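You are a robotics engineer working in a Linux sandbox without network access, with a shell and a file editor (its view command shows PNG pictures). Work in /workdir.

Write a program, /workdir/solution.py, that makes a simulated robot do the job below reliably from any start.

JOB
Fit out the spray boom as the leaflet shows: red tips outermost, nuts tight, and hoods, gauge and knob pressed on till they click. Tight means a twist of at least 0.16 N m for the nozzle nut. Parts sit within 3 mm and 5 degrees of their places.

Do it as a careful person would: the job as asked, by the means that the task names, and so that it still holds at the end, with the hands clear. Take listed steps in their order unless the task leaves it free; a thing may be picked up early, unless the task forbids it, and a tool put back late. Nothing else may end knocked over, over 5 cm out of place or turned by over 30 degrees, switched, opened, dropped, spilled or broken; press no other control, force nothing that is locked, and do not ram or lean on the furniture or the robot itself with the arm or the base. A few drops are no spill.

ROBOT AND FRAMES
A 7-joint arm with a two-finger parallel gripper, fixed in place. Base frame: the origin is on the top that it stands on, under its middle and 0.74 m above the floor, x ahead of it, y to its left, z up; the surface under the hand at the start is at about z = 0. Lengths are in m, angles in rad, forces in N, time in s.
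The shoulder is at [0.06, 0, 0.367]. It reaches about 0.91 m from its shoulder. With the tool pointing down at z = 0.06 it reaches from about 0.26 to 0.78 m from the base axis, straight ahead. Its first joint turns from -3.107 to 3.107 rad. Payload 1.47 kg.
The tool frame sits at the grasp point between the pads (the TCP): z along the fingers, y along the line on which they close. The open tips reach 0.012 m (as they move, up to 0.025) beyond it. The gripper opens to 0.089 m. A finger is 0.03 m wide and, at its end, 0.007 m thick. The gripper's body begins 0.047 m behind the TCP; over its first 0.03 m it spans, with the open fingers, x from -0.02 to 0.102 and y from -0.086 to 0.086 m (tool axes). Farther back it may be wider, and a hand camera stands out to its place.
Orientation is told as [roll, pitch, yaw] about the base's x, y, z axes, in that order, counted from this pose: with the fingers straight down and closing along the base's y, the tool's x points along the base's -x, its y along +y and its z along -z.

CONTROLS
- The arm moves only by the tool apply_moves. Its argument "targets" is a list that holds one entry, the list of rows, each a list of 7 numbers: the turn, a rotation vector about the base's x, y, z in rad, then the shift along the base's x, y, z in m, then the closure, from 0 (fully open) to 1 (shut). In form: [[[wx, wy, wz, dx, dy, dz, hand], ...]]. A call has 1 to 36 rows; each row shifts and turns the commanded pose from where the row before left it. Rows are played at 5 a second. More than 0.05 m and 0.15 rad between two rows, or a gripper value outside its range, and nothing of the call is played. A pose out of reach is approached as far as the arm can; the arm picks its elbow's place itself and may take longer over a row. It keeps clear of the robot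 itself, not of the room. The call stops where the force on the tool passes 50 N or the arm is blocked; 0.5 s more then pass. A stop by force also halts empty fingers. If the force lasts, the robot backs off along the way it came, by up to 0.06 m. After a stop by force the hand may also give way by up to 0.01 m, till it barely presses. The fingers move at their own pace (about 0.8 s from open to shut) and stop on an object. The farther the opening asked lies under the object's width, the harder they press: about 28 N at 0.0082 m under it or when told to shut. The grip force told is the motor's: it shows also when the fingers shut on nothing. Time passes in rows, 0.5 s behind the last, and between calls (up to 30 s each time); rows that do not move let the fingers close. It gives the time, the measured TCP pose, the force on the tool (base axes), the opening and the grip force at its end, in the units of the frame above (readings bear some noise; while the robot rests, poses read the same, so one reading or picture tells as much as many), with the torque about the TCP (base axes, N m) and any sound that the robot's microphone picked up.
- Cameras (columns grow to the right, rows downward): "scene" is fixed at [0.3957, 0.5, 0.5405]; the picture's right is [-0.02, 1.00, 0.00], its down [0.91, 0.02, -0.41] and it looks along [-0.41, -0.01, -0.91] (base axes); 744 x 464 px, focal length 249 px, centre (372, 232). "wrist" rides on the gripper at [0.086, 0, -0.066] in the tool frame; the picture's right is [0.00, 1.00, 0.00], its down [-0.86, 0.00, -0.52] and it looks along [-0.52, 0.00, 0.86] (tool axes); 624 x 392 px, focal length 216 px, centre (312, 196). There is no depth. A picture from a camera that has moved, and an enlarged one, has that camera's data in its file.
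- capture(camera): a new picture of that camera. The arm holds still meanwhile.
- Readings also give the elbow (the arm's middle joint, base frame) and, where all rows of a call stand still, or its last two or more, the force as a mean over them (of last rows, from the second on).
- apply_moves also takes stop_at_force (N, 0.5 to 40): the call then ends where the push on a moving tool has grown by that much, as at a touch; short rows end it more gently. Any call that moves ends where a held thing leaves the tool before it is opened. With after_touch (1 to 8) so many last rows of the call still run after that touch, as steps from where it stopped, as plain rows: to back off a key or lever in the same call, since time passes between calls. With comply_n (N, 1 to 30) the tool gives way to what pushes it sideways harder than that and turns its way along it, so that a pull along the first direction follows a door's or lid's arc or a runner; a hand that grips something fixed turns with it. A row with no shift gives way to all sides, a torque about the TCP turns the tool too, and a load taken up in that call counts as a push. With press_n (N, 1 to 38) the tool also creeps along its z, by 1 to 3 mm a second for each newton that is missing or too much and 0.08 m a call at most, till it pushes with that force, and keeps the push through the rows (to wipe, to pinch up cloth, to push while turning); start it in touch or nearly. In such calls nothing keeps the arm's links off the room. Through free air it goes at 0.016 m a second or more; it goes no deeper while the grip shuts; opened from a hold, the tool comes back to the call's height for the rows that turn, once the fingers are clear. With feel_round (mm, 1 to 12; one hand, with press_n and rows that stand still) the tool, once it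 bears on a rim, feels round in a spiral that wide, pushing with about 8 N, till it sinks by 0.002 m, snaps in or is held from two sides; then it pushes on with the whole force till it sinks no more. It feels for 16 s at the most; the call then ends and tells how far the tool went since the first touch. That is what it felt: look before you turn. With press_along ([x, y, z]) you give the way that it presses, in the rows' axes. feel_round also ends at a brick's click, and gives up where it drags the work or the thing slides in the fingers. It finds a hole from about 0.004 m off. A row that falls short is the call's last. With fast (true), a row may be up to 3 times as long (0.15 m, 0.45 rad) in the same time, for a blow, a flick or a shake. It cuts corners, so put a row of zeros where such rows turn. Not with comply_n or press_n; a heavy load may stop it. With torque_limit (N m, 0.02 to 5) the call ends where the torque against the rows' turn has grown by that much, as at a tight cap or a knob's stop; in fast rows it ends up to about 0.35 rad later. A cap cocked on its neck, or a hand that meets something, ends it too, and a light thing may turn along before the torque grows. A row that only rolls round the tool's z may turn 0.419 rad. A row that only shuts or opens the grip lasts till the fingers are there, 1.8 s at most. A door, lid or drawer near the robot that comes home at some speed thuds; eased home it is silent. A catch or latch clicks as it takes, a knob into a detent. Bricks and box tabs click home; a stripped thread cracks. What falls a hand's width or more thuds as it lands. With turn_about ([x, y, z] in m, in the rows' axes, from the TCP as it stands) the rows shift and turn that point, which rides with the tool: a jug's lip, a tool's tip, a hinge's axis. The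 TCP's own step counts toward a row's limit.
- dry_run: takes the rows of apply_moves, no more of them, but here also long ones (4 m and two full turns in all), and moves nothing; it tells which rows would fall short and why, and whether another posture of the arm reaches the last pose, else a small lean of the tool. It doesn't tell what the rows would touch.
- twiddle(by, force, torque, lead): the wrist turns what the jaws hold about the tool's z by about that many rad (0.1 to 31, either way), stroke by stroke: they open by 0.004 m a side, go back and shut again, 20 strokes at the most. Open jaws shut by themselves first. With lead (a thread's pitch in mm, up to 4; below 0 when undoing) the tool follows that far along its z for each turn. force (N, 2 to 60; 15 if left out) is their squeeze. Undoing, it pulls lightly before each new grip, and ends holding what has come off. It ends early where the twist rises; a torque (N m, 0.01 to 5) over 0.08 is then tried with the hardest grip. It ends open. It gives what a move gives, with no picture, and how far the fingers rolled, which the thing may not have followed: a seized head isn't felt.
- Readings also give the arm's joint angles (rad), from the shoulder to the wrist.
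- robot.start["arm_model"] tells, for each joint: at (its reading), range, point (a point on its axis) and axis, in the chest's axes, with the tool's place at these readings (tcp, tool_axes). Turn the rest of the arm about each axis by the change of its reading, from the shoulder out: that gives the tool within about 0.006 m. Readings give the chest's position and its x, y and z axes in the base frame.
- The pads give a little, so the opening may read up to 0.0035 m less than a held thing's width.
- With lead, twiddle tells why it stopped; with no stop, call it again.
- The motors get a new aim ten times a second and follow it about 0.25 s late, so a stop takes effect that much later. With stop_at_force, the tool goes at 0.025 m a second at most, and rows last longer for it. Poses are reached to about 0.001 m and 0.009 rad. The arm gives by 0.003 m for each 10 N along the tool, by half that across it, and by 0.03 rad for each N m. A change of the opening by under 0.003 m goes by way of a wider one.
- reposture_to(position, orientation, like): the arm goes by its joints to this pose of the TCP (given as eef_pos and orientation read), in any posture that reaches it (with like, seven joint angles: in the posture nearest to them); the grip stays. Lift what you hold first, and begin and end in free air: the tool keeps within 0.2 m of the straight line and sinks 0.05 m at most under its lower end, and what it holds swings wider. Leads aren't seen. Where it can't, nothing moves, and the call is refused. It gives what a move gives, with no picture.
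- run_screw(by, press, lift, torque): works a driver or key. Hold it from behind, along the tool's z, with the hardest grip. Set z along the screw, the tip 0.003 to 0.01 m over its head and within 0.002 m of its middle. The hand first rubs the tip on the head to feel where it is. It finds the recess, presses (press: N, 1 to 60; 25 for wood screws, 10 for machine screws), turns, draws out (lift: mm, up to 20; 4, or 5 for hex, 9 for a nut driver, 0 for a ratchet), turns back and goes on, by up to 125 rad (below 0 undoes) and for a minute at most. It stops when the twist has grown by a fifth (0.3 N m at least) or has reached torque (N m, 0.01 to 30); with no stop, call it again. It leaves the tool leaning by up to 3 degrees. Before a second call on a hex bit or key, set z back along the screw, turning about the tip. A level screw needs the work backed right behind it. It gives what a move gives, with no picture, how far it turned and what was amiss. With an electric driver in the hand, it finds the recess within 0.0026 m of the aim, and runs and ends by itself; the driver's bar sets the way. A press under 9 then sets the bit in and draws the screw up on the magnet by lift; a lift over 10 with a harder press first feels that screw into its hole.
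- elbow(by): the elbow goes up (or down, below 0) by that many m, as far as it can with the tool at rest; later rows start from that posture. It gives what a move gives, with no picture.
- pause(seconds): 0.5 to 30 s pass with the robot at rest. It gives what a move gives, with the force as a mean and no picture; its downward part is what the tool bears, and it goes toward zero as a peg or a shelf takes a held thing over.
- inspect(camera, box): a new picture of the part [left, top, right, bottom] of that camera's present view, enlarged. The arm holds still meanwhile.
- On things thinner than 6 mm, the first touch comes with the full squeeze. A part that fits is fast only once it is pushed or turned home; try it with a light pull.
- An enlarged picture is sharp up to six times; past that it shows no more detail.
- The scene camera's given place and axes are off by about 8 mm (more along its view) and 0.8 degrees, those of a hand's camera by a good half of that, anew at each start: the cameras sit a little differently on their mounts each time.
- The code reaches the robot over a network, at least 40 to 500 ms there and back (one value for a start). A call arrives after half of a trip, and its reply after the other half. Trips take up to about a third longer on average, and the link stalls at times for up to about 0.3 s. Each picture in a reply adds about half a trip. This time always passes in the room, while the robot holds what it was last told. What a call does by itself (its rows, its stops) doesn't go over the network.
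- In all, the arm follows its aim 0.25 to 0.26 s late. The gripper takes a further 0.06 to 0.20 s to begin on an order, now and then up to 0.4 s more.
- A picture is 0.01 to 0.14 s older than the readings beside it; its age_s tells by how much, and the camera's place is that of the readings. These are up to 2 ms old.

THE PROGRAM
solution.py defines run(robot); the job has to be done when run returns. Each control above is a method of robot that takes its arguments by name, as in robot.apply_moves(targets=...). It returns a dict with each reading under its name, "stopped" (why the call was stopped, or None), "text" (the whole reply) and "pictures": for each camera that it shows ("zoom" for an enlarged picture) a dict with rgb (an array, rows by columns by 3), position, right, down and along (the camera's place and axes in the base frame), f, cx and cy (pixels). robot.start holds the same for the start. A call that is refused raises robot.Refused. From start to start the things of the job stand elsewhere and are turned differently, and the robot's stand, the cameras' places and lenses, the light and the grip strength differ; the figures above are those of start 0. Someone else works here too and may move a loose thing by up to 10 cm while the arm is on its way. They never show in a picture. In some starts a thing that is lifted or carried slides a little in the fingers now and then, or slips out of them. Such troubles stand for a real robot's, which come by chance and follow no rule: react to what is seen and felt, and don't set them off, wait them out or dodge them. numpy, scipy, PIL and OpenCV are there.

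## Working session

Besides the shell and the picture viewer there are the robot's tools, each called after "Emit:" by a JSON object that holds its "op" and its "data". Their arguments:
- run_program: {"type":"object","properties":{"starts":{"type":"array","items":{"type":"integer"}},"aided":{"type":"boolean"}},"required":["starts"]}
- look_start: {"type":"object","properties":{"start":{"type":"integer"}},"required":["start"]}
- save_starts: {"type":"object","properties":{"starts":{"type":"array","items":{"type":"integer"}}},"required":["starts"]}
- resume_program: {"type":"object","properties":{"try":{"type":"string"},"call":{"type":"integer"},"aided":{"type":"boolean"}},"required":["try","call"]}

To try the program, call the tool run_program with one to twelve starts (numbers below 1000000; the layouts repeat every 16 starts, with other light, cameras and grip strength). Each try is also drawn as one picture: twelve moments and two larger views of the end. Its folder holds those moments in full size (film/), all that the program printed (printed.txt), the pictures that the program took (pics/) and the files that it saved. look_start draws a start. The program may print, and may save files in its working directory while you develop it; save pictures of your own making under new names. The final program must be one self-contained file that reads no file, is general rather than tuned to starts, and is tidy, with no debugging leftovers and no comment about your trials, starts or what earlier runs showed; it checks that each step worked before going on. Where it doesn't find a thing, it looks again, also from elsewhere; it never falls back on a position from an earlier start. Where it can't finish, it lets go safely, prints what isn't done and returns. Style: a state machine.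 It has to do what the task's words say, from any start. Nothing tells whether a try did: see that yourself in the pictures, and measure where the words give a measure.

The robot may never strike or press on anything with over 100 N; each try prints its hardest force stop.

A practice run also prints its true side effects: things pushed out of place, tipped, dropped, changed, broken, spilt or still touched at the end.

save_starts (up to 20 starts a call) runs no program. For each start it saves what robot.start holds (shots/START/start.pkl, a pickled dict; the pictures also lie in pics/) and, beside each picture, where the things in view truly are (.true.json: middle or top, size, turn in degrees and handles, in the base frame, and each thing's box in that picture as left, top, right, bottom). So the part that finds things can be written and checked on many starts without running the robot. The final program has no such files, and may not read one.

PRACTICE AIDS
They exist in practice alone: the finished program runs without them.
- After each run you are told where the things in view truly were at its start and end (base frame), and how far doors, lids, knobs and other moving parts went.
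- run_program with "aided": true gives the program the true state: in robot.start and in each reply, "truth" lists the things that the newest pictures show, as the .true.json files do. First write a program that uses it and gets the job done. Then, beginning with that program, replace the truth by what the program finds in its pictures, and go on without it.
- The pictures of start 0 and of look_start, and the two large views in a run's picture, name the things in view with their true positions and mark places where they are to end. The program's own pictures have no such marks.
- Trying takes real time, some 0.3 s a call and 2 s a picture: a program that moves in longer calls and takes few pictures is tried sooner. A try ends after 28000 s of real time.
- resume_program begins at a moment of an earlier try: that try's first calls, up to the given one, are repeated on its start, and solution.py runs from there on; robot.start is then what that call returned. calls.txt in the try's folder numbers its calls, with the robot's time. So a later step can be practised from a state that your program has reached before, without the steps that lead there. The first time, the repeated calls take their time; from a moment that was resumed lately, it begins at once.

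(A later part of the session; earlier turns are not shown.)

Emit:
{"op": "run_program", "data": {"starts": [16,17,18,19,21,22,23,24,26,27,30,31]}}

```text
start 16: the program ran to its end; ended at 48 s after 36 calls; force stops 0; side effects: none; picture: runs/011_start16/film.png
truly, at the start (base frame, m): gauze strainer middle [0.434, 0.567, 0.013], turned -162.0 degrees; blue spray tip middle [0.277, 0.463, 0.01], turned 63.0 degrees; gauze strainer middle [0.276, 0.353, 0.013], turned -41.0 degrees; blue spray tip middle [0.332, 0.006, 0.01], turned 34.0 degrees; gauze strainer middle [0.156, 0.345, 0.013], turned -23.0 degrees; red spray tip middle [0.275, 0.221, 0.01], turned 106.0 degrees; nozzle nut middle [0.407, 0.682, 0.011], turned -34.0 degrees; drift hood middle [0.337, 0.58, 0.025], turned 124.0 degrees; nozzle nut middle [0.154, 0.701, 0.011], turned -168.0 degrees; drift hood middle [0.112, 0.426, 0.025], turned 133.0 degrees; nozzle nut middle [0.266, -0.221, 0.011], turned 39.0 degrees; drift hood middle [0.378, -0.055, 0.025], turned -90.0 degrees; nozzle nut middle [0.224, -0.165, 0.011], turned -175.0 degrees; drift hood middle [0.289, -0.083, 0.025], turned -106.0 degrees; pressure gauge middle [0.273, 0.132, 0.018], turned -2.0 degrees; tap knob middle [0.451, -0.045, 0.01], turned 104.0 degrees
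truly, at the end (base frame, m): gauze strainer middle [0.276, 0.353, 0.013], turned -41.0 degrees; blue spray tip middle [0.332, 0.006, 0.01], turned 34.0 degrees; gauze strainer middle [0.156, 0.345, 0.013], turned -23.0 degrees; nozzle nut middle [0.407, 0.682, 0.011], turned -34.0 degrees; drift hood middle [0.337, 0.58, 0.025], turned 124.0 degrees; nozzle nut middle [0.154, 0.701, 0.011], turned -168.0 degrees; drift hood middle [0.112, 0.426, 0.025], turned 133.0 degrees; nozzle nut middle [0.266, -0.221, 0.011], turned 39.0 degrees; drift hood middle [0.378, -0.055, 0.025], turned -90.0 degrees; nozzle nut middle [0.224, -0.165, 0.011], turned -175.0 degrees; drift hood middle [0.289, -0.083, 0.025], turned -106.0 degrees; pressure gauge middle [0.273, 0.132, 0.018], turned -2.0 degrees; tap knob middle [0.451, -0.045, 0.01], turned 104.0 degrees
  # calibrate [  2.12   1.53   7.17   0.01  -4.15  -1.5  330.28 279.08  -5.06] [(3, 0.04), (3, 0.06), (7, 0.06), (4, 0.03)]
  # calibrate [  2.12   1.54   7.18   0.04  -4.14  -1.48 330.28 279.08  -5.08] [(3, 0.04), (3, 0.06), (7, 0.06), (4, 0.03)]
47.1 1.915063656

start 17: the program ran to its end; ended at 43 s after 37 calls; force stops 0; side effects: none; picture: runs/011_start17/film.png
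truly, at the start (base frame, m): gauze strainer middle [0.672, 0.08, 0.013], turned 143.0 degrees; gauze strainer middle [0.622, 0.185, 0.013], turned -83.0 degrees; gauze strainer middle [0.508, 0.177, 0.013], turned -84.0 degrees; blue spray tip middle [0.336, 0.008, 0.01], turned -106.0 degrees; gauze strainer middle [0.365, 0.065, 0.013], turned 165.0 degrees; nozzle nut middle [0.688, 0.308, 0.011], turned -96.0 degrees; drift hood middle [0.522, 0.299, 0.025], turned 173.0 degrees; nozzle nut middle [0.312, 0.274, 0.011], turned -91.0 degrees; drift hood middle [0.742, 0.137, 0.025], turned 56.0 degrees; nozzle nut middle [0.041, -0.335, 0.011], turned 40.0 degrees; drift hood middle [0.057, -0.233, 0.025], turned -110.0 degrees; nozzle nut middle [0.211, -0.315, 0.011], turned 63.0 degrees; drift hood middle [-0.065, -0.349, 0.025], turned -14.0 degrees; pressure gauge middle [0.143, -0.294, 0.018], turned -52.0 degrees; tap knob middle [0.192, 0.053, 0.01], turned 106.0 degrees; leaflet middle [0.541, -0.289, 0.133], turned -145.0 degrees
truly, at the end (base frame, m): red spray tip middle [0.308, -0.02, 0.01], turned 10.0 degrees; gauze strainer middle [0.508, 0.177, 0.013], turned -84.0 degrees; gauze strainer middle [0.365, 0.065, 0.013], turned 165.0 degrees; red spray tip middle [0.294, 0.023, 0.01], turned -72.0 degrees; nozzle nut middle [0.688, 0.308, 0.011], turned -96.0 degrees; drift hood middle [0.522, 0.299, 0.025], turned 173.0 degrees; nozzle nut middle [0.312, 0.274, 0.011], turned -91.0 degrees; drift hood middle [0.742, 0.137, 0.025], turned 56.0 degrees; nozzle nut middle [0.041, -0.335, 0.011], turned 40.0 degrees; drift hood middle [0.057, -0.233, 0.025], turned -110.0 degrees; nozzle nut middle [0.211, -0.315, 0.011], turned 63.0 degrees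; drift hood middle [-0.065, -0.349, 0.025], turned -14.0 degrees; pressure gauge middle [0.143, -0.294, 0.018], turned -52.0 degrees; tap knob middle [0.192, 0.053, 0.01], turned 106.0 degrees
  # calibrate [  -0.07   -2.1    -0.47   -5.01    5.17   -0.43  360.68  -34.37 -784.8 ] [(8, 0.02), (5, 0.07), (8, 0.04), (5, 0.3), (8, 0.03)]
  # calibrate [  -0.07   -1.82   -0.39   -3.89    4.96    0.16  360.65  -34.4  -785.53] [(8, 0.04), (5, 0.08), (8, 0.09), (5, 0.28), (8, 0.05), (8, 0.13), (5, 0.03), (7, 0.02), (8, 0.05), (8, 0.06), (6, 0.05)]
42.4 1.995053798

start 18: the program ran to its end; ended at 50 s after 37 calls; force stops 0; side effects: none; picture: runs/011_start18/film.png
truly, at the start (base frame, m): gauze strainer middle [0.509, 0.346, 0.013], turned -9.0 degrees; red spray tip middle [0.134, -0.194, 0.01], turned -73.0 degrees; gauze strainer middle [0.32, 0.289, 0.013], turned -104.0 degrees; blue spray tip middle [0.487, 0.165, 0.01], turned 151.0 degrees; gauze strainer middle [0.716, 0.205, 0.013], turned -119.0 degrees; blue spray tip middle [0.259, 0.164, 0.01], turned 62.0 degrees; gauze strainer middle [0.432, 0.107, 0.013], turned 134.0 degrees; red spray tip middle [0.385, -0.318, 0.01], turned -153.0 degrees; nozzle nut middle [0.659, 0.274, 0.011], turned -86.0 degrees; drift hood middle [0.81, 0.217, 0.025], turned 72.0 degrees; nozzle nut middle [0.461, 0.397, 0.011], turned -103.0 degrees; drift hood middle [0.55, 0.444, 0.025], turned -169.0 degrees; nozzle nut middle [0.147, -0.28, 0.011], turned 25.0 degrees; drift hood middle [0.206, -0.219, 0.025], turned 106.0 degrees; nozzle nut middle [0.179, 0.067, 0.011], turned 170.0 degrees; drift hood middle [0.076, -0.312, 0.025], turned -75.0 degrees
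truly, at the end (base frame, m): gauze strainer middle [0.509, 0.346, 0.013], turned -9.0 degrees; red spray tip middle [0.134, -0.194, 0.01], turned -73.0 degrees; gauze strainer middle [0.32, 0.289, 0.013], turned -104.0 degrees; blue spray tip middle [0.487, 0.165, 0.01], turned 151.0 degrees; gauze strainer middle [0.716, 0.205, 0.013], turned -119.0 degrees; blue spray tip middle [0.259, 0.164, 0.01], turned 62.0 degrees; gauze strainer middle [0.432, 0.107, 0.013], turned 134.0 degrees; nozzle nut middle [0.659, 0.274, 0.011], turned -86.0 degrees; drift hood middle [0.81, 0.217, 0.025], turned 72.0 degrees; nozzle nut middle [0.461, 0.397, 0.011], turned -103.0 degrees; drift hood middle [0.55, 0.444, 0.025], turned -169.0 degrees; nozzle nut middle [0.147, -0.28, 0.011], turned 25.0 degrees; drift hood middle [0.206, -0.219, 0.025], turned 106.0 degrees; nozzle nut middle [0.179, 0.067, 0.011], turned 170.0 degrees; drift hood middle [0.076, -0.312, 0.025], turned -75.0 degrees; pressure gauge middle [0.371, 0.187, 0.018], turned -166.0 degrees
  # calibrate [   1.41   -6.93    6.18   -0.35   -2.05   -3.51  431.11   34.21 -785.43] [(7, 0.09), (5, 0.04), (8, 0.16), (8, 0.12), (7, 0.06)]
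  # calibrate [   1.43   -7.      6.25   -0.43   -2.3    -3.27  431.1    34.18 -785.68] [(7, 0.1), (5, 0.05), (8, 0.15), (8, 0.13), (7, 0.06), (7, 0.07), (5, 0.05), (7, 0.04), (3, 0.07), (9, 0.05)]
49.3 1.934131484

start 19: the program crashed; ended at 0 s after 0 calls; force stops 0; side effects: none; picture: runs/011_start19/film.png
truly, at the start (base frame, m): gauze strainer middle [0.602, 0.247, 0.013], turned 165.0 degrees; red spray tip middle [0.402, 0.071, 0.01], turned -4.0 degrees; gauze strainer middle [0.424, 0.33, 0.013], turned -140.0 degrees; blue spray tip middle [0.345, 0.23, 0.01], turned 35.0 degrees; gauze strainer middle [0.71, 0.204, 0.013], turned -79.0 degrees; blue spray tip middle [0.212, -0.094, 0.01], turned -145.0 degrees; gauze strainer middle [0.393, 0.248, 0.013], turned 20.0 degrees; nozzle nut middle [0.413, 0.383, 0.011], turned -48.0 degrees; drift hood middle [0.695, 0.326, 0.025], turned 44.0 degrees; nozzle nut middle [0.495, 0.175, 0.011], turned 48.0 degrees; drift hood middle [0.776, 0.235, 0.025], turned -122.0 degrees; nozzle nut middle [0.34, -0.341, 0.011], turned -69.0 degrees; drift hood middle [0.187, -0.206, 0.025], turned 128.0 degrees; drift hood middle [0.167, -0.325, 0.025], turned -61.0 degrees; pressure gauge middle [0.431, 0.127, 0.018], turned 81.0 degrees; tap knob middle [0.452, -0.066, 0.01], turned -117.0 degrees
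truly, at the end (base frame, m): gauze strainer middle [0.602, 0.247, 0.013], turned 165.0 degrees; red spray tip middle [0.402, 0.071, 0.01], turned -4.0 degrees; gauze strainer middle [0.424, 0.33, 0.013], turned -140.0 degrees; blue spray tip middle [0.345, 0.23, 0.01], turned 35.0 degrees; gauze strainer middle [0.71, 0.204, 0.013], turned -79.0 degrees; blue spray tip middle [0.212, -0.094, 0.01], turned -145.0 degrees; gauze strainer middle [0.393, 0.248, 0.013], turned 20.0 degrees; nozzle nut middle [0.413, 0.383, 0.011], turned -48.0 degrees; drift hood middle [0.695, 0.326, 0.025], turned 44.0 degrees; nozzle nut middle [0.495, 0.175, 0.011], turned 48.0 degrees; drift hood middle [0.776, 0.235, 0.025], turned -122.0 degrees; nozzle nut middle [0.34, -0.341, 0.011], turned -69.0 degrees; drift hood middle [0.187, -0.206, 0.025], turned 128.0 degrees; drift hood middle [0.167, -0.325, 0.025], turned -61.0 degrees; pressure gauge middle [0.431, 0.127, 0.018], turned 81.0 degrees; tap knob middle [0.452, -0.066, 0.01], turned -117.0 degrees
  # point_camera no clear way for the arm
  # point_camera no clear way for the arm
  # point_camera no clear way for the arm
cannot [-0.04, 0.04, 0.36]
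Traceback (most recent call last):
  File "solution.py", line 679, in run
    bench.boom=find_cradle(views[0],bench.boom.p,0.07,yaw+np.radians(np.arange(-5,5.1,1)),0.003)
                           ~~~~~^^^
IndexError: list index out of range

start 21: the program ran to its end; ended at 42 s after 40 calls; force stops 0; side effects: none; picture: runs/011_start21/film.png
truly, at the start (base frame, m): gauze strainer middle [0.557, 0.158, 0.013], turned 88.0 degrees; red spray tip middle [0.335, -0.024, 0.007], turned 69.0 degrees; gauze strainer middle [0.668, 0.292, 0.013], turned 101.0 degrees; blue spray tip middle [0.508, 0.186, 0.01], turned -122.0 degrees; gauze strainer middle [0.322, 0.197, 0.013], turned -176.0 degrees; blue spray tip middle [0.207, -0.166, 0.01], turned -53.0 degrees; gauze strainer middle [0.648, 0.123, 0.013], turned 170.0 degrees; red spray tip middle [0.19, -0.251, 0.01], turned -46.0 degrees; nozzle nut middle [0.797, 0.17, 0.011], turned 162.0 degrees; drift hood middle [0.454, 0.303, 0.025], turned -18.0 degrees; nozzle nut middle [0.547, 0.219, 0.011], turned 131.0 degrees; drift hood middle [0.658, 0.208, 0.025], turned -75.0 degrees; nozzle nut middle [0.126, -0.19, 0.011], turned -179.0 degrees; drift hood middle [0.095, -0.416, 0.025], turned 79.0 degrees; nozzle nut middle [0.352, -0.469, 0.011], turned 167.0 degrees; drift hood middle [0.19, -0.384, 0.025], turned -55.0 degrees
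truly, at the end (base frame, m): gauze strainer middle [0.557, 0.158, 0.013], turned 88.0 degrees; red spray tip middle [0.335, -0.024, 0.007], turned 69.0 degrees; gauze strainer middle [0.668, 0.292, 0.013], turned 101.0 degrees; blue spray tip middle [0.508, 0.186, 0.01], turned -122.0 degrees; gauze strainer middle [0.322, 0.197, 0.013], turned -176.0 degrees; blue spray tip middle [0.207, -0.166, 0.01], turned -53.0 degrees; gauze strainer middle [0.648, 0.123, 0.013], turned 170.0 degrees; red spray tip middle [0.19, -0.251, 0.01], turned -46.0 degrees; nozzle nut middle [0.797, 0.17, 0.011], turned 162.0 degrees; drift hood middle [0.454, 0.303, 0.025], turned -18.0 degrees; nozzle nut middle [0.547, 0.219, 0.011], turned 131.0 degrees; drift hood middle [0.658, 0.208, 0.025], turned -75.0 degrees; nozzle nut middle [0.126, -0.19, 0.011], turned -179.0 degrees; drift hood middle [0.095, -0.416, 0.025], turned 79.0 degrees; nozzle nut middle [0.352, -0.469, 0.011], turned 167.0 degrees; drift hood middle [0.19, -0.384, 0.025], turned -55.0 degrees
  # point_camera no way to that pose (it found no way there; nothing moved)
  # point_camera no way to that pose (it found no way there; nothing moved)
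  # calibrate [  -0.9     1.89    0.6     1.8    -4.89    2.68  395.9   -69.83 -785.28] [(8, 0.07), (5, 0.04), (8, 0.18), (8, 0.07), (8, 0.09)]
  # point_camera no way to that pose (it found no way there; nothing moved)
  # point_camera no way to that pose (it found no way there; nothing moved)
  # calibrate [  -0.93    1.61    0.54    1.1    -4.63    2.78  395.95  -69.95 -785.84] [(8, 0.06), (5, 0.04), (8, 0.19), (8, 0.1), (8, 0.22), (8, 0.18), (5, 0.1), (7, 0.06), (9, 0.08), (9, 0.05), (6, 0.08), (4, 0.08)]
41.7 2.005904524

start 22: the program ran to its end; ended at 37 s after 36 calls; force stops 0; side effects: none; picture: runs/011_start22/film.png
truly, at the start (base frame, m): gauze strainer middle [0.594, 0.248, 0.013], turned -33.0 degrees; red spray tip middle [0.375, -0.024, 0.01], turned -54.0 degrees; gauze strainer middle [0.294, 0.194, 0.013], turned 58.0 degrees; blue spray tip middle [0.405, 0.005, 0.01], turned -168.0 degrees; gauze strainer middle [0.457, 0.073, 0.013], turned 1.0 degrees; blue spray tip middle [0.123, -0.373, 0.01], turned 142.0 degrees; gauze strainer middle [0.481, 0.238, 0.013], turned 97.0 degrees; red spray tip middle [0.205, 0.044, 0.01], turned 107.0 degrees; nozzle nut middle [0.786, 0.015, 0.011], turned 27.0 degrees; drift hood middle [0.514, 0.157, 0.025], turned 90.0 degrees; nozzle nut middle [0.799, 0.137, 0.011], turned 156.0 degrees; drift hood middle [0.638, 0.121, 0.025], turned 158.0 degrees; nozzle nut middle [0.122, -0.29, 0.011], turned 143.0 degrees; drift hood middle [0.199, -0.364, 0.025], turned 139.0 degrees; nozzle nut middle [0.012, -0.344, 0.011], turned -32.0 degrees; drift hood middle [0.365, -0.482, 0.025], turned 18.0 degrees
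truly, at the end (base frame, m): red spray tip middle [0.375, -0.024, 0.01], turned -54.0 degrees; gauze strainer middle [0.294, 0.194, 0.013], turned 58.0 degrees; blue spray tip middle [0.405, 0.005, 0.01], turned -168.0 degrees; gauze strainer middle [0.457, 0.073, 0.013], turned 1.0 degrees; blue spray tip middle [0.123, -0.373, 0.01], turned 142.0 degrees; gauze strainer middle [0.481, 0.238, 0.013], turned 97.0 degrees; red spray tip middle [0.205, 0.044, 0.01], turned 107.0 degrees; nozzle nut middle [0.786, 0.015, 0.011], turned 27.0 degrees; drift hood middle [0.514, 0.157, 0.025], turned 90.0 degrees; nozzle nut middle [0.799, 0.137, 0.011], turned 156.0 degrees; drift hood middle [0.638, 0.121, 0.025], turned 158.0 degrees; nozzle nut middle [0.122, -0.29, 0.011], turned 143.0 degrees; drift hood middle [0.199, -0.364, 0.025], turned 139.0 degrees; nozzle nut middle [0.012, -0.344, 0.011], turned -32.0 degrees; drift hood middle [0.365, -0.482, 0.025], turned 18.0 degrees; pressure gauge middle [0.346, 0.155, 0.018], turned 81.0 degrees
  # calibrate [  -6.15   -0.64    1.39  -13.4    -5.91    2.38  360.36 -105.34 -784.88] [(8, 0.04), (5, 0.02), (6, 0.04), (8, 0.05), (8, 0.05)]
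  # point_camera no way to that pose (it found no way there; nothing moved)
  # point_camera no way to that pose (it found no way there; nothing moved)
  # point_camera no way to that pose (it found no way there; nothing moved)
cannot [-0.03, -0.2, 0.34]
  # calibrate [  -5.59   -0.26    1.22  -11.95   -7.97    1.96  360.49 -105.33 -784.68] [(8, 0.06), (5, 0.07), (6, 0.1), (8, 0.11), (8, 0.1), (8, 0.07), (5, 0.03), (3, 0.1), (4, 0.14), (1, 0.12), (1, 0.09)]
36.8 1.993746869

start 23: the program crashed; ended at 4 s after 3 calls; force stops 0; side effects: none; picture: runs/011_start23/film.png
truly, at the start (base frame, m): gauze strainer middle [0.694, -0.317, 0.013], turned -177.0 degrees; red spray tip middle [0.107, -0.365, 0.01], turned 79.0 degrees; gauze strainer middle [0.475, -0.224, 0.013], turned 179.0 degrees; blue spray tip middle [0.525, -0.061, 0.01], turned -149.0 degrees; gauze strainer middle [0.651, -0.246, 0.013], turned 2.0 degrees; blue spray tip middle [0.166, -0.233, 0.01], turned 178.0 degrees; gauze strainer middle [0.589, -0.037, 0.013], turned 121.0 degrees; red spray tip middle [0.273, -0.229, 0.01], turned -60.0 degrees; nozzle nut middle [0.78, -0.129, 0.011], turned 21.0 degrees; drift hood middle [0.653, -0.174, 0.025], turned 148.0 degrees; nozzle nut middle [0.331, -0.216, 0.011], turned -161.0 degrees; drift hood middle [0.682, -0.396, 0.025], turned -47.0 degrees; nozzle nut middle [0.091, -0.263, 0.011], turned -139.0 degrees; drift hood middle [0.018, -0.412, 0.025], turned -33.0 degrees; nozzle nut middle [-0.058, -0.182, 0.011], turned 12.0 degrees; drift hood middle [0.009, -0.32, 0.025], turned -108.0 degrees
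truly, at the end (base frame, m): gauze strainer middle [0.694, -0.317, 0.013], turned -177.0 degrees; red spray tip middle [0.107, -0.365, 0.01], turned 79.0 degrees; gauze strainer middle [0.475, -0.224, 0.013], turned 179.0 degrees; blue spray tip middle [0.525, -0.061, 0.01], turned -149.0 degrees; gauze strainer middle [0.651, -0.246, 0.013], turned 2.0 degrees; blue spray tip middle [0.166, -0.233, 0.01], turned 178.0 degrees; gauze strainer middle [0.589, -0.037, 0.013], turned 121.0 degrees; red spray tip middle [0.273, -0.229, 0.01], turned -60.0 degrees; nozzle nut middle [0.78, -0.129, 0.011], turned 21.0 degrees; drift hood middle [0.653, -0.174, 0.025], turned 148.0 degrees; nozzle nut middle [0.331, -0.216, 0.011], turned -161.0 degrees; drift hood middle [0.682, -0.396, 0.025], turned -47.0 degrees; nozzle nut middle [0.091, -0.263, 0.011], turned -139.0 degrees; drift hood middle [0.018, -0.412, 0.025], turned -33.0 degrees; nozzle nut middle [-0.058, -0.182, 0.011], turned 12.0 degrees; drift hood middle [0.009, -0.32, 0.025], turned -108.0 degrees
Traceback (most recent call last):
  File "solution.py", line 681, in run
    views+=look(e,t,roll)
           ~~~~^^^^^^^^^^
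  File "solution.py", line 674, in look
    ok=pilot.point_camera(bench.boom.out(e),bench.boom.out(t),roll)
                          ^^^^^^^^^^^^^^
AttributeError: 'NoneType' object has no attribute 'out'

start 24: the program ran to its end; ended at 47 s after 36 calls; force stops 0; side effects: none; picture: runs/011_start24/film.png
truly, at the start (base frame, m): gauze strainer middle [0.274, 0.669, 0.013], turned -81.0 degrees; red spray tip middle [0.214, 0.386, 0.01], turned 156.0 degrees; gauze strainer middle [0.066, 0.654, 0.013], turned -170.0 degrees; blue spray tip middle [0.206, 0.432, 0.01], turned 120.0 degrees; gauze strainer middle [0.353, 0.548, 0.013], turned -132.0 degrees; blue spray tip middle [0.182, -0.02, 0.01], turned 73.0 degrees; gauze strainer middle [0.232, 0.496, 0.013], turned -7.0 degrees; red spray tip middle [0.06, 0.328, 0.01], turned -173.0 degrees; nozzle nut middle [0.235, 0.571, 0.011], turned 24.0 degrees; drift hood middle [0.468, 0.696, 0.025], turned 152.0 degrees; nozzle nut middle [0.199, 0.659, 0.011], turned -170.0 degrees; drift hood middle [0.357, 0.649, 0.025], turned -67.0 degrees; nozzle nut middle [0.182, -0.211, 0.011], turned -103.0 degrees; drift hood middle [0.391, -0.147, 0.025], turned -146.0 degrees; nozzle nut middle [0.235, -0.062, 0.011], turned 3.0 degrees; drift hood middle [0.289, -0.142, 0.025], turned 69.0 degrees
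truly, at the end (base frame, m): gauze strainer middle [0.274, 0.669, 0.013], turned -81.0 degrees; red spray tip middle [0.214, 0.386, 0.01], turned 156.0 degrees; gauze strainer middle [0.066, 0.654, 0.013], turned -170.0 degrees; blue spray tip middle [0.206, 0.432, 0.01], turned 120.0 degrees; gauze strainer middle [0.353, 0.548, 0.013], turned -132.0 degrees; blue spray tip middle [0.182, -0.02, 0.01], turned 73.0 degrees; gauze strainer middle [0.232, 0.496, 0.013], turned -7.0 degrees; red spray tip middle [0.06, 0.328, 0.01], turned -173.0 degrees; nozzle nut middle [0.235, 0.571, 0.011], turned 24.0 degrees; drift hood middle [0.468, 0.696, 0.025], turned 152.0 degrees; nozzle nut middle [0.199, 0.659, 0.011], turned -170.0 degrees; drift hood middle [0.357, 0.649, 0.025], turned -67.0 degrees; nozzle nut middle [0.182, -0.211, 0.011], turned -103.0 degrees; drift hood middle [0.391, -0.147, 0.025], turned -146.0 degrees; nozzle nut middle [0.235, -0.062, 0.011], turned 3.0 degrees; drift hood middle [0.289, -0.142, 0.025], turned 69.0 degrees
  # calibrate [ -2.78   0.46  -1.25   2.82  -4.07  -2.62 279.92 280.38   1.54] [(6, 0.05), (9, 0.03), (8, 0.15), (8, 0.04), (9, 0.03)]
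  # calibrate [ -2.61   0.16  -1.32   1.75  -5.11  -0.32 279.75 280.21  -0.69] [(6, 0.1), (9, 0.05), (8, 0.2), (8, 0.09), (9, 0.03), (5, 0.09), (5, 0.09), (6, 0.22), (7, 0.05), (3, 0.05), (5, 0.06)]
46.7 1.876245655

start 26: the program ran to its end; ended at 56 s after 36 calls; force stops 0; side effects: none; picture: runs/011_start26/film.png
truly, at the start (base frame, m): gauze strainer middle [0.323, 0.682, 0.013], turned -33.0 degrees; red spray tip middle [0.099, 0.249, 0.01], turned -66.0 degrees; gauze strainer middle [0.454, 0.563, 0.013], turned -17.0 degrees; blue spray tip middle [0.284, 0.034, 0.01], turned 134.0 degrees; gauze strainer middle [0.271, 0.499, 0.013], turned -22.0 degrees; blue spray tip middle [0.272, -0.036, 0.01], turned 6.0 degrees; gauze strainer middle [0.241, 0.324, 0.013], turned -19.0 degrees; red spray tip middle [0.136, 0.261, 0.01], turned 137.0 degrees; nozzle nut middle [0.155, 0.522, 0.011], turned 106.0 degrees; drift hood middle [0.396, 0.564, 0.025], turned -1.0 degrees; nozzle nut middle [0.389, 0.485, 0.011], turned -12.0 degrees; drift hood middle [0.039, 0.481, 0.025], turned -5.0 degrees; nozzle nut middle [0.212, -0.267, 0.011], turned 158.0 degrees; drift hood middle [0.337, -0.126, 0.025], turned 23.0 degrees; nozzle nut middle [0.52, -0.132, 0.011], turned -174.0 degrees; drift hood middle [0.379, -0.229, 0.025], turned -62.0 degrees
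truly, at the end (base frame, m): gauze strainer middle [0.323, 0.682, 0.013], turned -33.0 degrees; red spray tip middle [0.099, 0.249, 0.01], turned -66.0 degrees; gauze strainer middle [0.454, 0.563, 0.013], turned -17.0 degrees; blue spray tip middle [0.284, 0.034, 0.01], turned 134.0 degrees; gauze strainer middle [0.271, 0.499, 0.013], turned -22.0 degrees; blue spray tip middle [0.272, -0.036, 0.01], turned 6.0 degrees; gauze strainer middle [0.241, 0.324, 0.013], turned -19.0 degrees; red spray tip middle [0.136, 0.261, 0.01], turned 137.0 degrees; nozzle nut middle [0.155, 0.522, 0.011], turned 106.0 degrees; drift hood middle [0.396, 0.564, 0.025], turned -1.0 degrees; nozzle nut middle [0.389, 0.485, 0.011], turned -12.0 degrees; drift hood middle [0.039, 0.481, 0.025], turned -5.0 degrees; nozzle nut middle [0.212, -0.267, 0.011], turned 158.0 degrees; drift hood middle [0.337, -0.126, 0.025], turned 23.0 degrees; nozzle nut middle [0.52, -0.132, 0.011], turned -174.0 degrees; drift hood middle [0.379, -0.229, 0.025], turned -62.0 degrees
  # calibrate [  1.53  -1.6   -1.12   3.77   0.77  -7.7  330.93 181.33   2.87] [(4, 0.06), (5, 0.07), (5, 0.21), (8, 0.04), (6, 0.13)]
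  # point_camera no way to that pose (it found no way there; nothing moved)
  # point_camera no way to that pose (it found no way there; nothing moved)
  # point_camera no way to that pose (it found no way there; nothing moved)
cannot [-0.2, -0.5, 0.32]
  # calibrate [  1.71  -1.59  -1.15   3.84  -0.1   -6.83 330.84 181.26   2.34] [(4, 0.07), (5, 0.06), (5, 0.21), (8, 0.03), (6, 0.1), (4, 0.26)]
53.7 1.985211701

start 27: the program ran to its end; ended at 54 s after 36 calls; force stops 0; side effects: none; picture: runs/011_start27/film.png
truly, at the start (base frame, m): gauze strainer middle [0.169, 0.617, 0.013], turned -173.0 degrees; red spray tip middle [0.274, 0.24, 0.007], turned -98.0 degrees; gauze strainer middle [0.268, 0.092, 0.013], turned -84.0 degrees; blue spray tip middle [0.154, 0.31, 0.01], turned -52.0 degrees; gauze strainer middle [0.127, 0.449, 0.013], turned 137.0 degrees; blue spray tip middle [0.465, -0.062, 0.01], turned 148.0 degrees; gauze strainer middle [0.268, 0.561, 0.013], turned 173.0 degrees; red spray tip middle [0.173, -0.195, 0.01], turned -6.0 degrees; nozzle nut middle [0.109, 0.586, 0.011], turned -59.0 degrees; drift hood middle [0.415, 0.603, 0.025], turned 45.0 degrees; nozzle nut middle [0.349, 0.526, 0.011], turned -115.0 degrees; drift hood middle [0.255, 0.316, 0.025], turned -162.0 degrees; nozzle nut middle [0.253, 0.172, 0.011], turned -39.0 degrees; drift hood middle [0.506, -0.198, 0.025], turned 166.0 degrees; nozzle nut middle [0.56, -0.104, 0.011], turned -18.0 degrees; drift hood middle [0.22, -0.122, 0.025], turned 24.0 degrees
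truly, at the end (base frame, m): gauze strainer middle [0.169, 0.617, 0.013], turned -173.0 degrees; red spray tip middle [0.274, 0.24, 0.007], turned -98.0 degrees; gauze strainer middle [0.268, 0.092, 0.013], turned -84.0 degrees; blue spray tip middle [0.154, 0.31, 0.01], turned -52.0 degrees; gauze strainer middle [0.127, 0.449, 0.013], turned 137.0 degrees; blue spray tip middle [0.465, -0.062, 0.01], turned 148.0 degrees; gauze strainer middle [0.268, 0.561, 0.013], turned 173.0 degrees; red spray tip middle [0.173, -0.195, 0.01], turned -6.0 degrees; nozzle nut middle [0.109, 0.586, 0.011], turned -59.0 degrees; drift hood middle [0.415, 0.603, 0.025], turned 45.0 degrees; nozzle nut middle [0.349, 0.526, 0.011], turned -115.0 degrees; drift hood middle [0.255, 0.316, 0.025], turned -162.0 degrees; nozzle nut middle [0.253, 0.172, 0.011], turned -39.0 degrees; drift hood middle [0.506, -0.198, 0.025], turned 166.0 degrees; nozzle nut middle [0.56, -0.104, 0.011], turned -18.0 degrees; drift hood middle [0.22, -0.122, 0.025], turned 24.0 degrees
  # calibrate [  2.86   4.69  -6.59   7.28   4.04   3.08 330.32 230.48  -0.52] [(4, 0.03), (5, 0.13), (7, 0.17), (7, 0.08), (9, 0.06)]
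  # calibrate [  2.65   4.64  -6.55   7.35   4.44   3.66 330.23 230.55  -0.58] [(4, 0.08), (5, 0.13), (7, 0.17), (7, 0.06), (9, 0.12), (8, 0.12), (4, 0.2), (5, 0.04), (5, 0.11), (4, 0.02), (5, 0.04), (4, 0.07)]
53.1 1.888098933

start 30: the program ran to its end; ended at 46 s after 36 calls; force stops 0; side effects: none; picture: runs/011_start30/film.png
truly, at the start (base frame, m): gauze strainer middle [0.738, 0.21, 0.013], turned 57.0 degrees; red spray tip middle [0.364, 0.162, 0.01], turned 154.0 degrees; gauze strainer middle [0.195, -0.03, 0.013], turned 178.0 degrees; gauze strainer middle [0.578, 0.071, 0.013], turned -42.0 degrees; blue spray tip middle [0.36, -0.035, 0.01], turned 68.0 degrees; gauze strainer middle [0.348, 0.292, 0.013], turned 127.0 degrees; red spray tip middle [0.014, -0.215, 0.01], turned -118.0 degrees; nozzle nut middle [0.418, 0.188, 0.011], turned -117.0 degrees; drift hood middle [0.656, 0.126, 0.025], turned -3.0 degrees; nozzle nut middle [0.392, 0.248, 0.011], turned -102.0 degrees; drift hood middle [0.616, 0.256, 0.025], turned 31.0 degrees; nozzle nut middle [0.074, -0.277, 0.011], turned 158.0 degrees; drift hood middle [0.163, -0.319, 0.025], turned 124.0 degrees; nozzle nut middle [0.303, -0.457, 0.011], turned 69.0 degrees; drift hood middle [0.066, -0.417, 0.025], turned 45.0 degrees; pressure gauge middle [0.412, 0.028, 0.018], turned -156.0 degrees
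truly, at the end (base frame, m): gauze strainer middle [0.195, -0.03, 0.013], turned 178.0 degrees; red spray tip middle [0.014, -0.215, 0.01], turned -118.0 degrees; nozzle nut middle [0.418, 0.188, 0.011], turned -117.0 degrees; drift hood middle [0.656, 0.126, 0.025], turned -3.0 degrees; nozzle nut middle [0.392, 0.248, 0.011], turned -102.0 degrees; drift hood middle [0.616, 0.256, 0.025], turned 31.0 degrees; nozzle nut middle [0.074, -0.277, 0.011], turned 158.0 degrees; drift hood middle [0.163, -0.319, 0.025], turned 124.0 degrees; nozzle nut middle [0.303, -0.457, 0.011], turned 69.0 degrees; drift hood middle [0.066, -0.417, 0.025], turned 45.0 degrees; pressure gauge middle [0.412, 0.028, 0.018], turned -156.0 degrees; tap knob middle [0.337, 0.078, 0.011], turned -102.0 degrees
  # calibrate [  -4.9    -1.6     6.47    0.22    2.34   -2.13  359.56 -105.22 -788.62] [(3, 0.03), (5, 0.04), (6, 0.05), (8, 0.02), (8, 0.26)]
  # point_camera no way to that pose (it found no way there; nothing moved)
  # point_camera no way to that pose (it found no way there; nothing moved)
  # point_camera no way to that pose (it found no way there; nothing moved)
cannot [-0.03, -0.2, 0.34]
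  # calibrate [  -5.02   -1.5     6.37    0.35    3.76   -5.29  359.96 -105.23 -785.19] [(3, 0.19), (5, 0.13), (6, 0.08), (8, 0.05), (8, 0.08), (7, 0.04), (1, 0.14), (1, 0.13)]
45.4 1.909250768

start 31: the program crashed; ended at 0 s after 0 calls; force stops 0; side effects: none; picture: runs/011_start31/film.png
truly, at the start (base frame, m): gauze strainer middle [0.454, 0.218, 0.013], turned -25.0 degrees; red spray tip middle [0.17, -0.044, 0.01], turned -49.0 degrees; gauze strainer middle [0.76, 0.065, 0.013], turned -130.0 degrees; blue spray tip middle [0.156, -0.181, 0.01], turned 43.0 degrees; gauze strainer middle [0.789, 0.121, 0.013], turned -138.0 degrees; blue spray tip middle [0.128, -0.285, 0.01], turned 54.0 degrees; gauze strainer middle [0.433, 0.035, 0.013], turned -118.0 degrees; red spray tip middle [0.269, -0.087, 0.01], turned 165.0 degrees; nozzle nut middle [0.767, 0.331, 0.011], turned 121.0 degrees; drift hood middle [0.499, 0.281, 0.025], turned 82.0 degrees; nozzle nut middle [0.486, 0.095, 0.011], turned 85.0 degrees; drift hood middle [0.626, 0.242, 0.025], turned -69.0 degrees; nozzle nut middle [0.322, -0.342, 0.011], turned -44.0 degrees; drift hood middle [0.395, -0.391, 0.025], turned 71.0 degrees; nozzle nut middle [0.222, -0.26, 0.011], turned 16.0 degrees; drift hood middle [0.161, -0.435, 0.025], turned -123.0 degrees
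truly, at the end (base frame, m): gauze strainer middle [0.454, 0.218, 0.013], turned -25.0 degrees; red spray tip middle [0.17, -0.044, 0.01], turned -49.0 degrees; gauze strainer middle [0.76, 0.065, 0.013], turned -130.0 degrees; blue spray tip middle [0.156, -0.181, 0.01], turned 43.0 degrees; gauze strainer middle [0.789, 0.121, 0.013], turned -138.0 degrees; blue spray tip middle [0.128, -0.285, 0.01], turned 54.0 degrees; gauze strainer middle [0.433, 0.035, 0.013], turned -118.0 degrees; red spray tip middle [0.269, -0.087, 0.01], turned 165.0 degrees; nozzle nut middle [0.767, 0.331, 0.011], turned 121.0 degrees; drift hood middle [0.499, 0.281, 0.025], turned 82.0 degrees; nozzle nut middle [0.486, 0.095, 0.011], turned 85.0 degrees; drift hood middle [0.626, 0.242, 0.025], turned -69.0 degrees; nozzle nut middle [0.322, -0.342, 0.011], turned -44.0 degrees; drift hood middle [0.395, -0.391, 0.025], turned 71.0 degrees; nozzle nut middle [0.222, -0.26, 0.011], turned 16.0 degrees; drift hood middle [0.161, -0.435, 0.025], turned -123.0 degrees
Traceback (most recent call last):
  File "solution.py", line 677, in run
    views=look([-.04,.04,.36],[-.04,.04,0])
  File "solution.py", line 674, in look
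    ok=pilot.point_camera(bench.boom.out(e),bench.boom.out(t),roll)
                          ^^^^^^^^^^^^^^
AttributeError: 'NoneType' object has no attribute 'out'
```

```bash
cd /workdir && ls && wc -l src/* dev/*.py
```

```text
dev
pics
runs
shots
solution.py
src
start0
v
   90 src/a_head.py
  162 src/b_world.py
  186 src/c_arm.py
  151 src/d_eye.py
   77 src/f_move.py
   35 dev/base.py
   34 dev/cal1.py
   43 dev/cal2.py
    3 dev/dbg.py
   12 dev/e1.py
   17 dev/e2.py
   21 dev/e3.py
   26 dev/e4.py
   39 dev/e5.py
    4 dev/e6.py
   18 dev/e7.py
   70 dev/kin.py
   17 dev/lay.py
   18 dev/lay2.py
   13 dev/m1.py
   22 dev/m2.py
   20 dev/m3.py
    9 dev/mont.py
   28 dev/pio.py
   23 dev/t1.py
 1138 total
```

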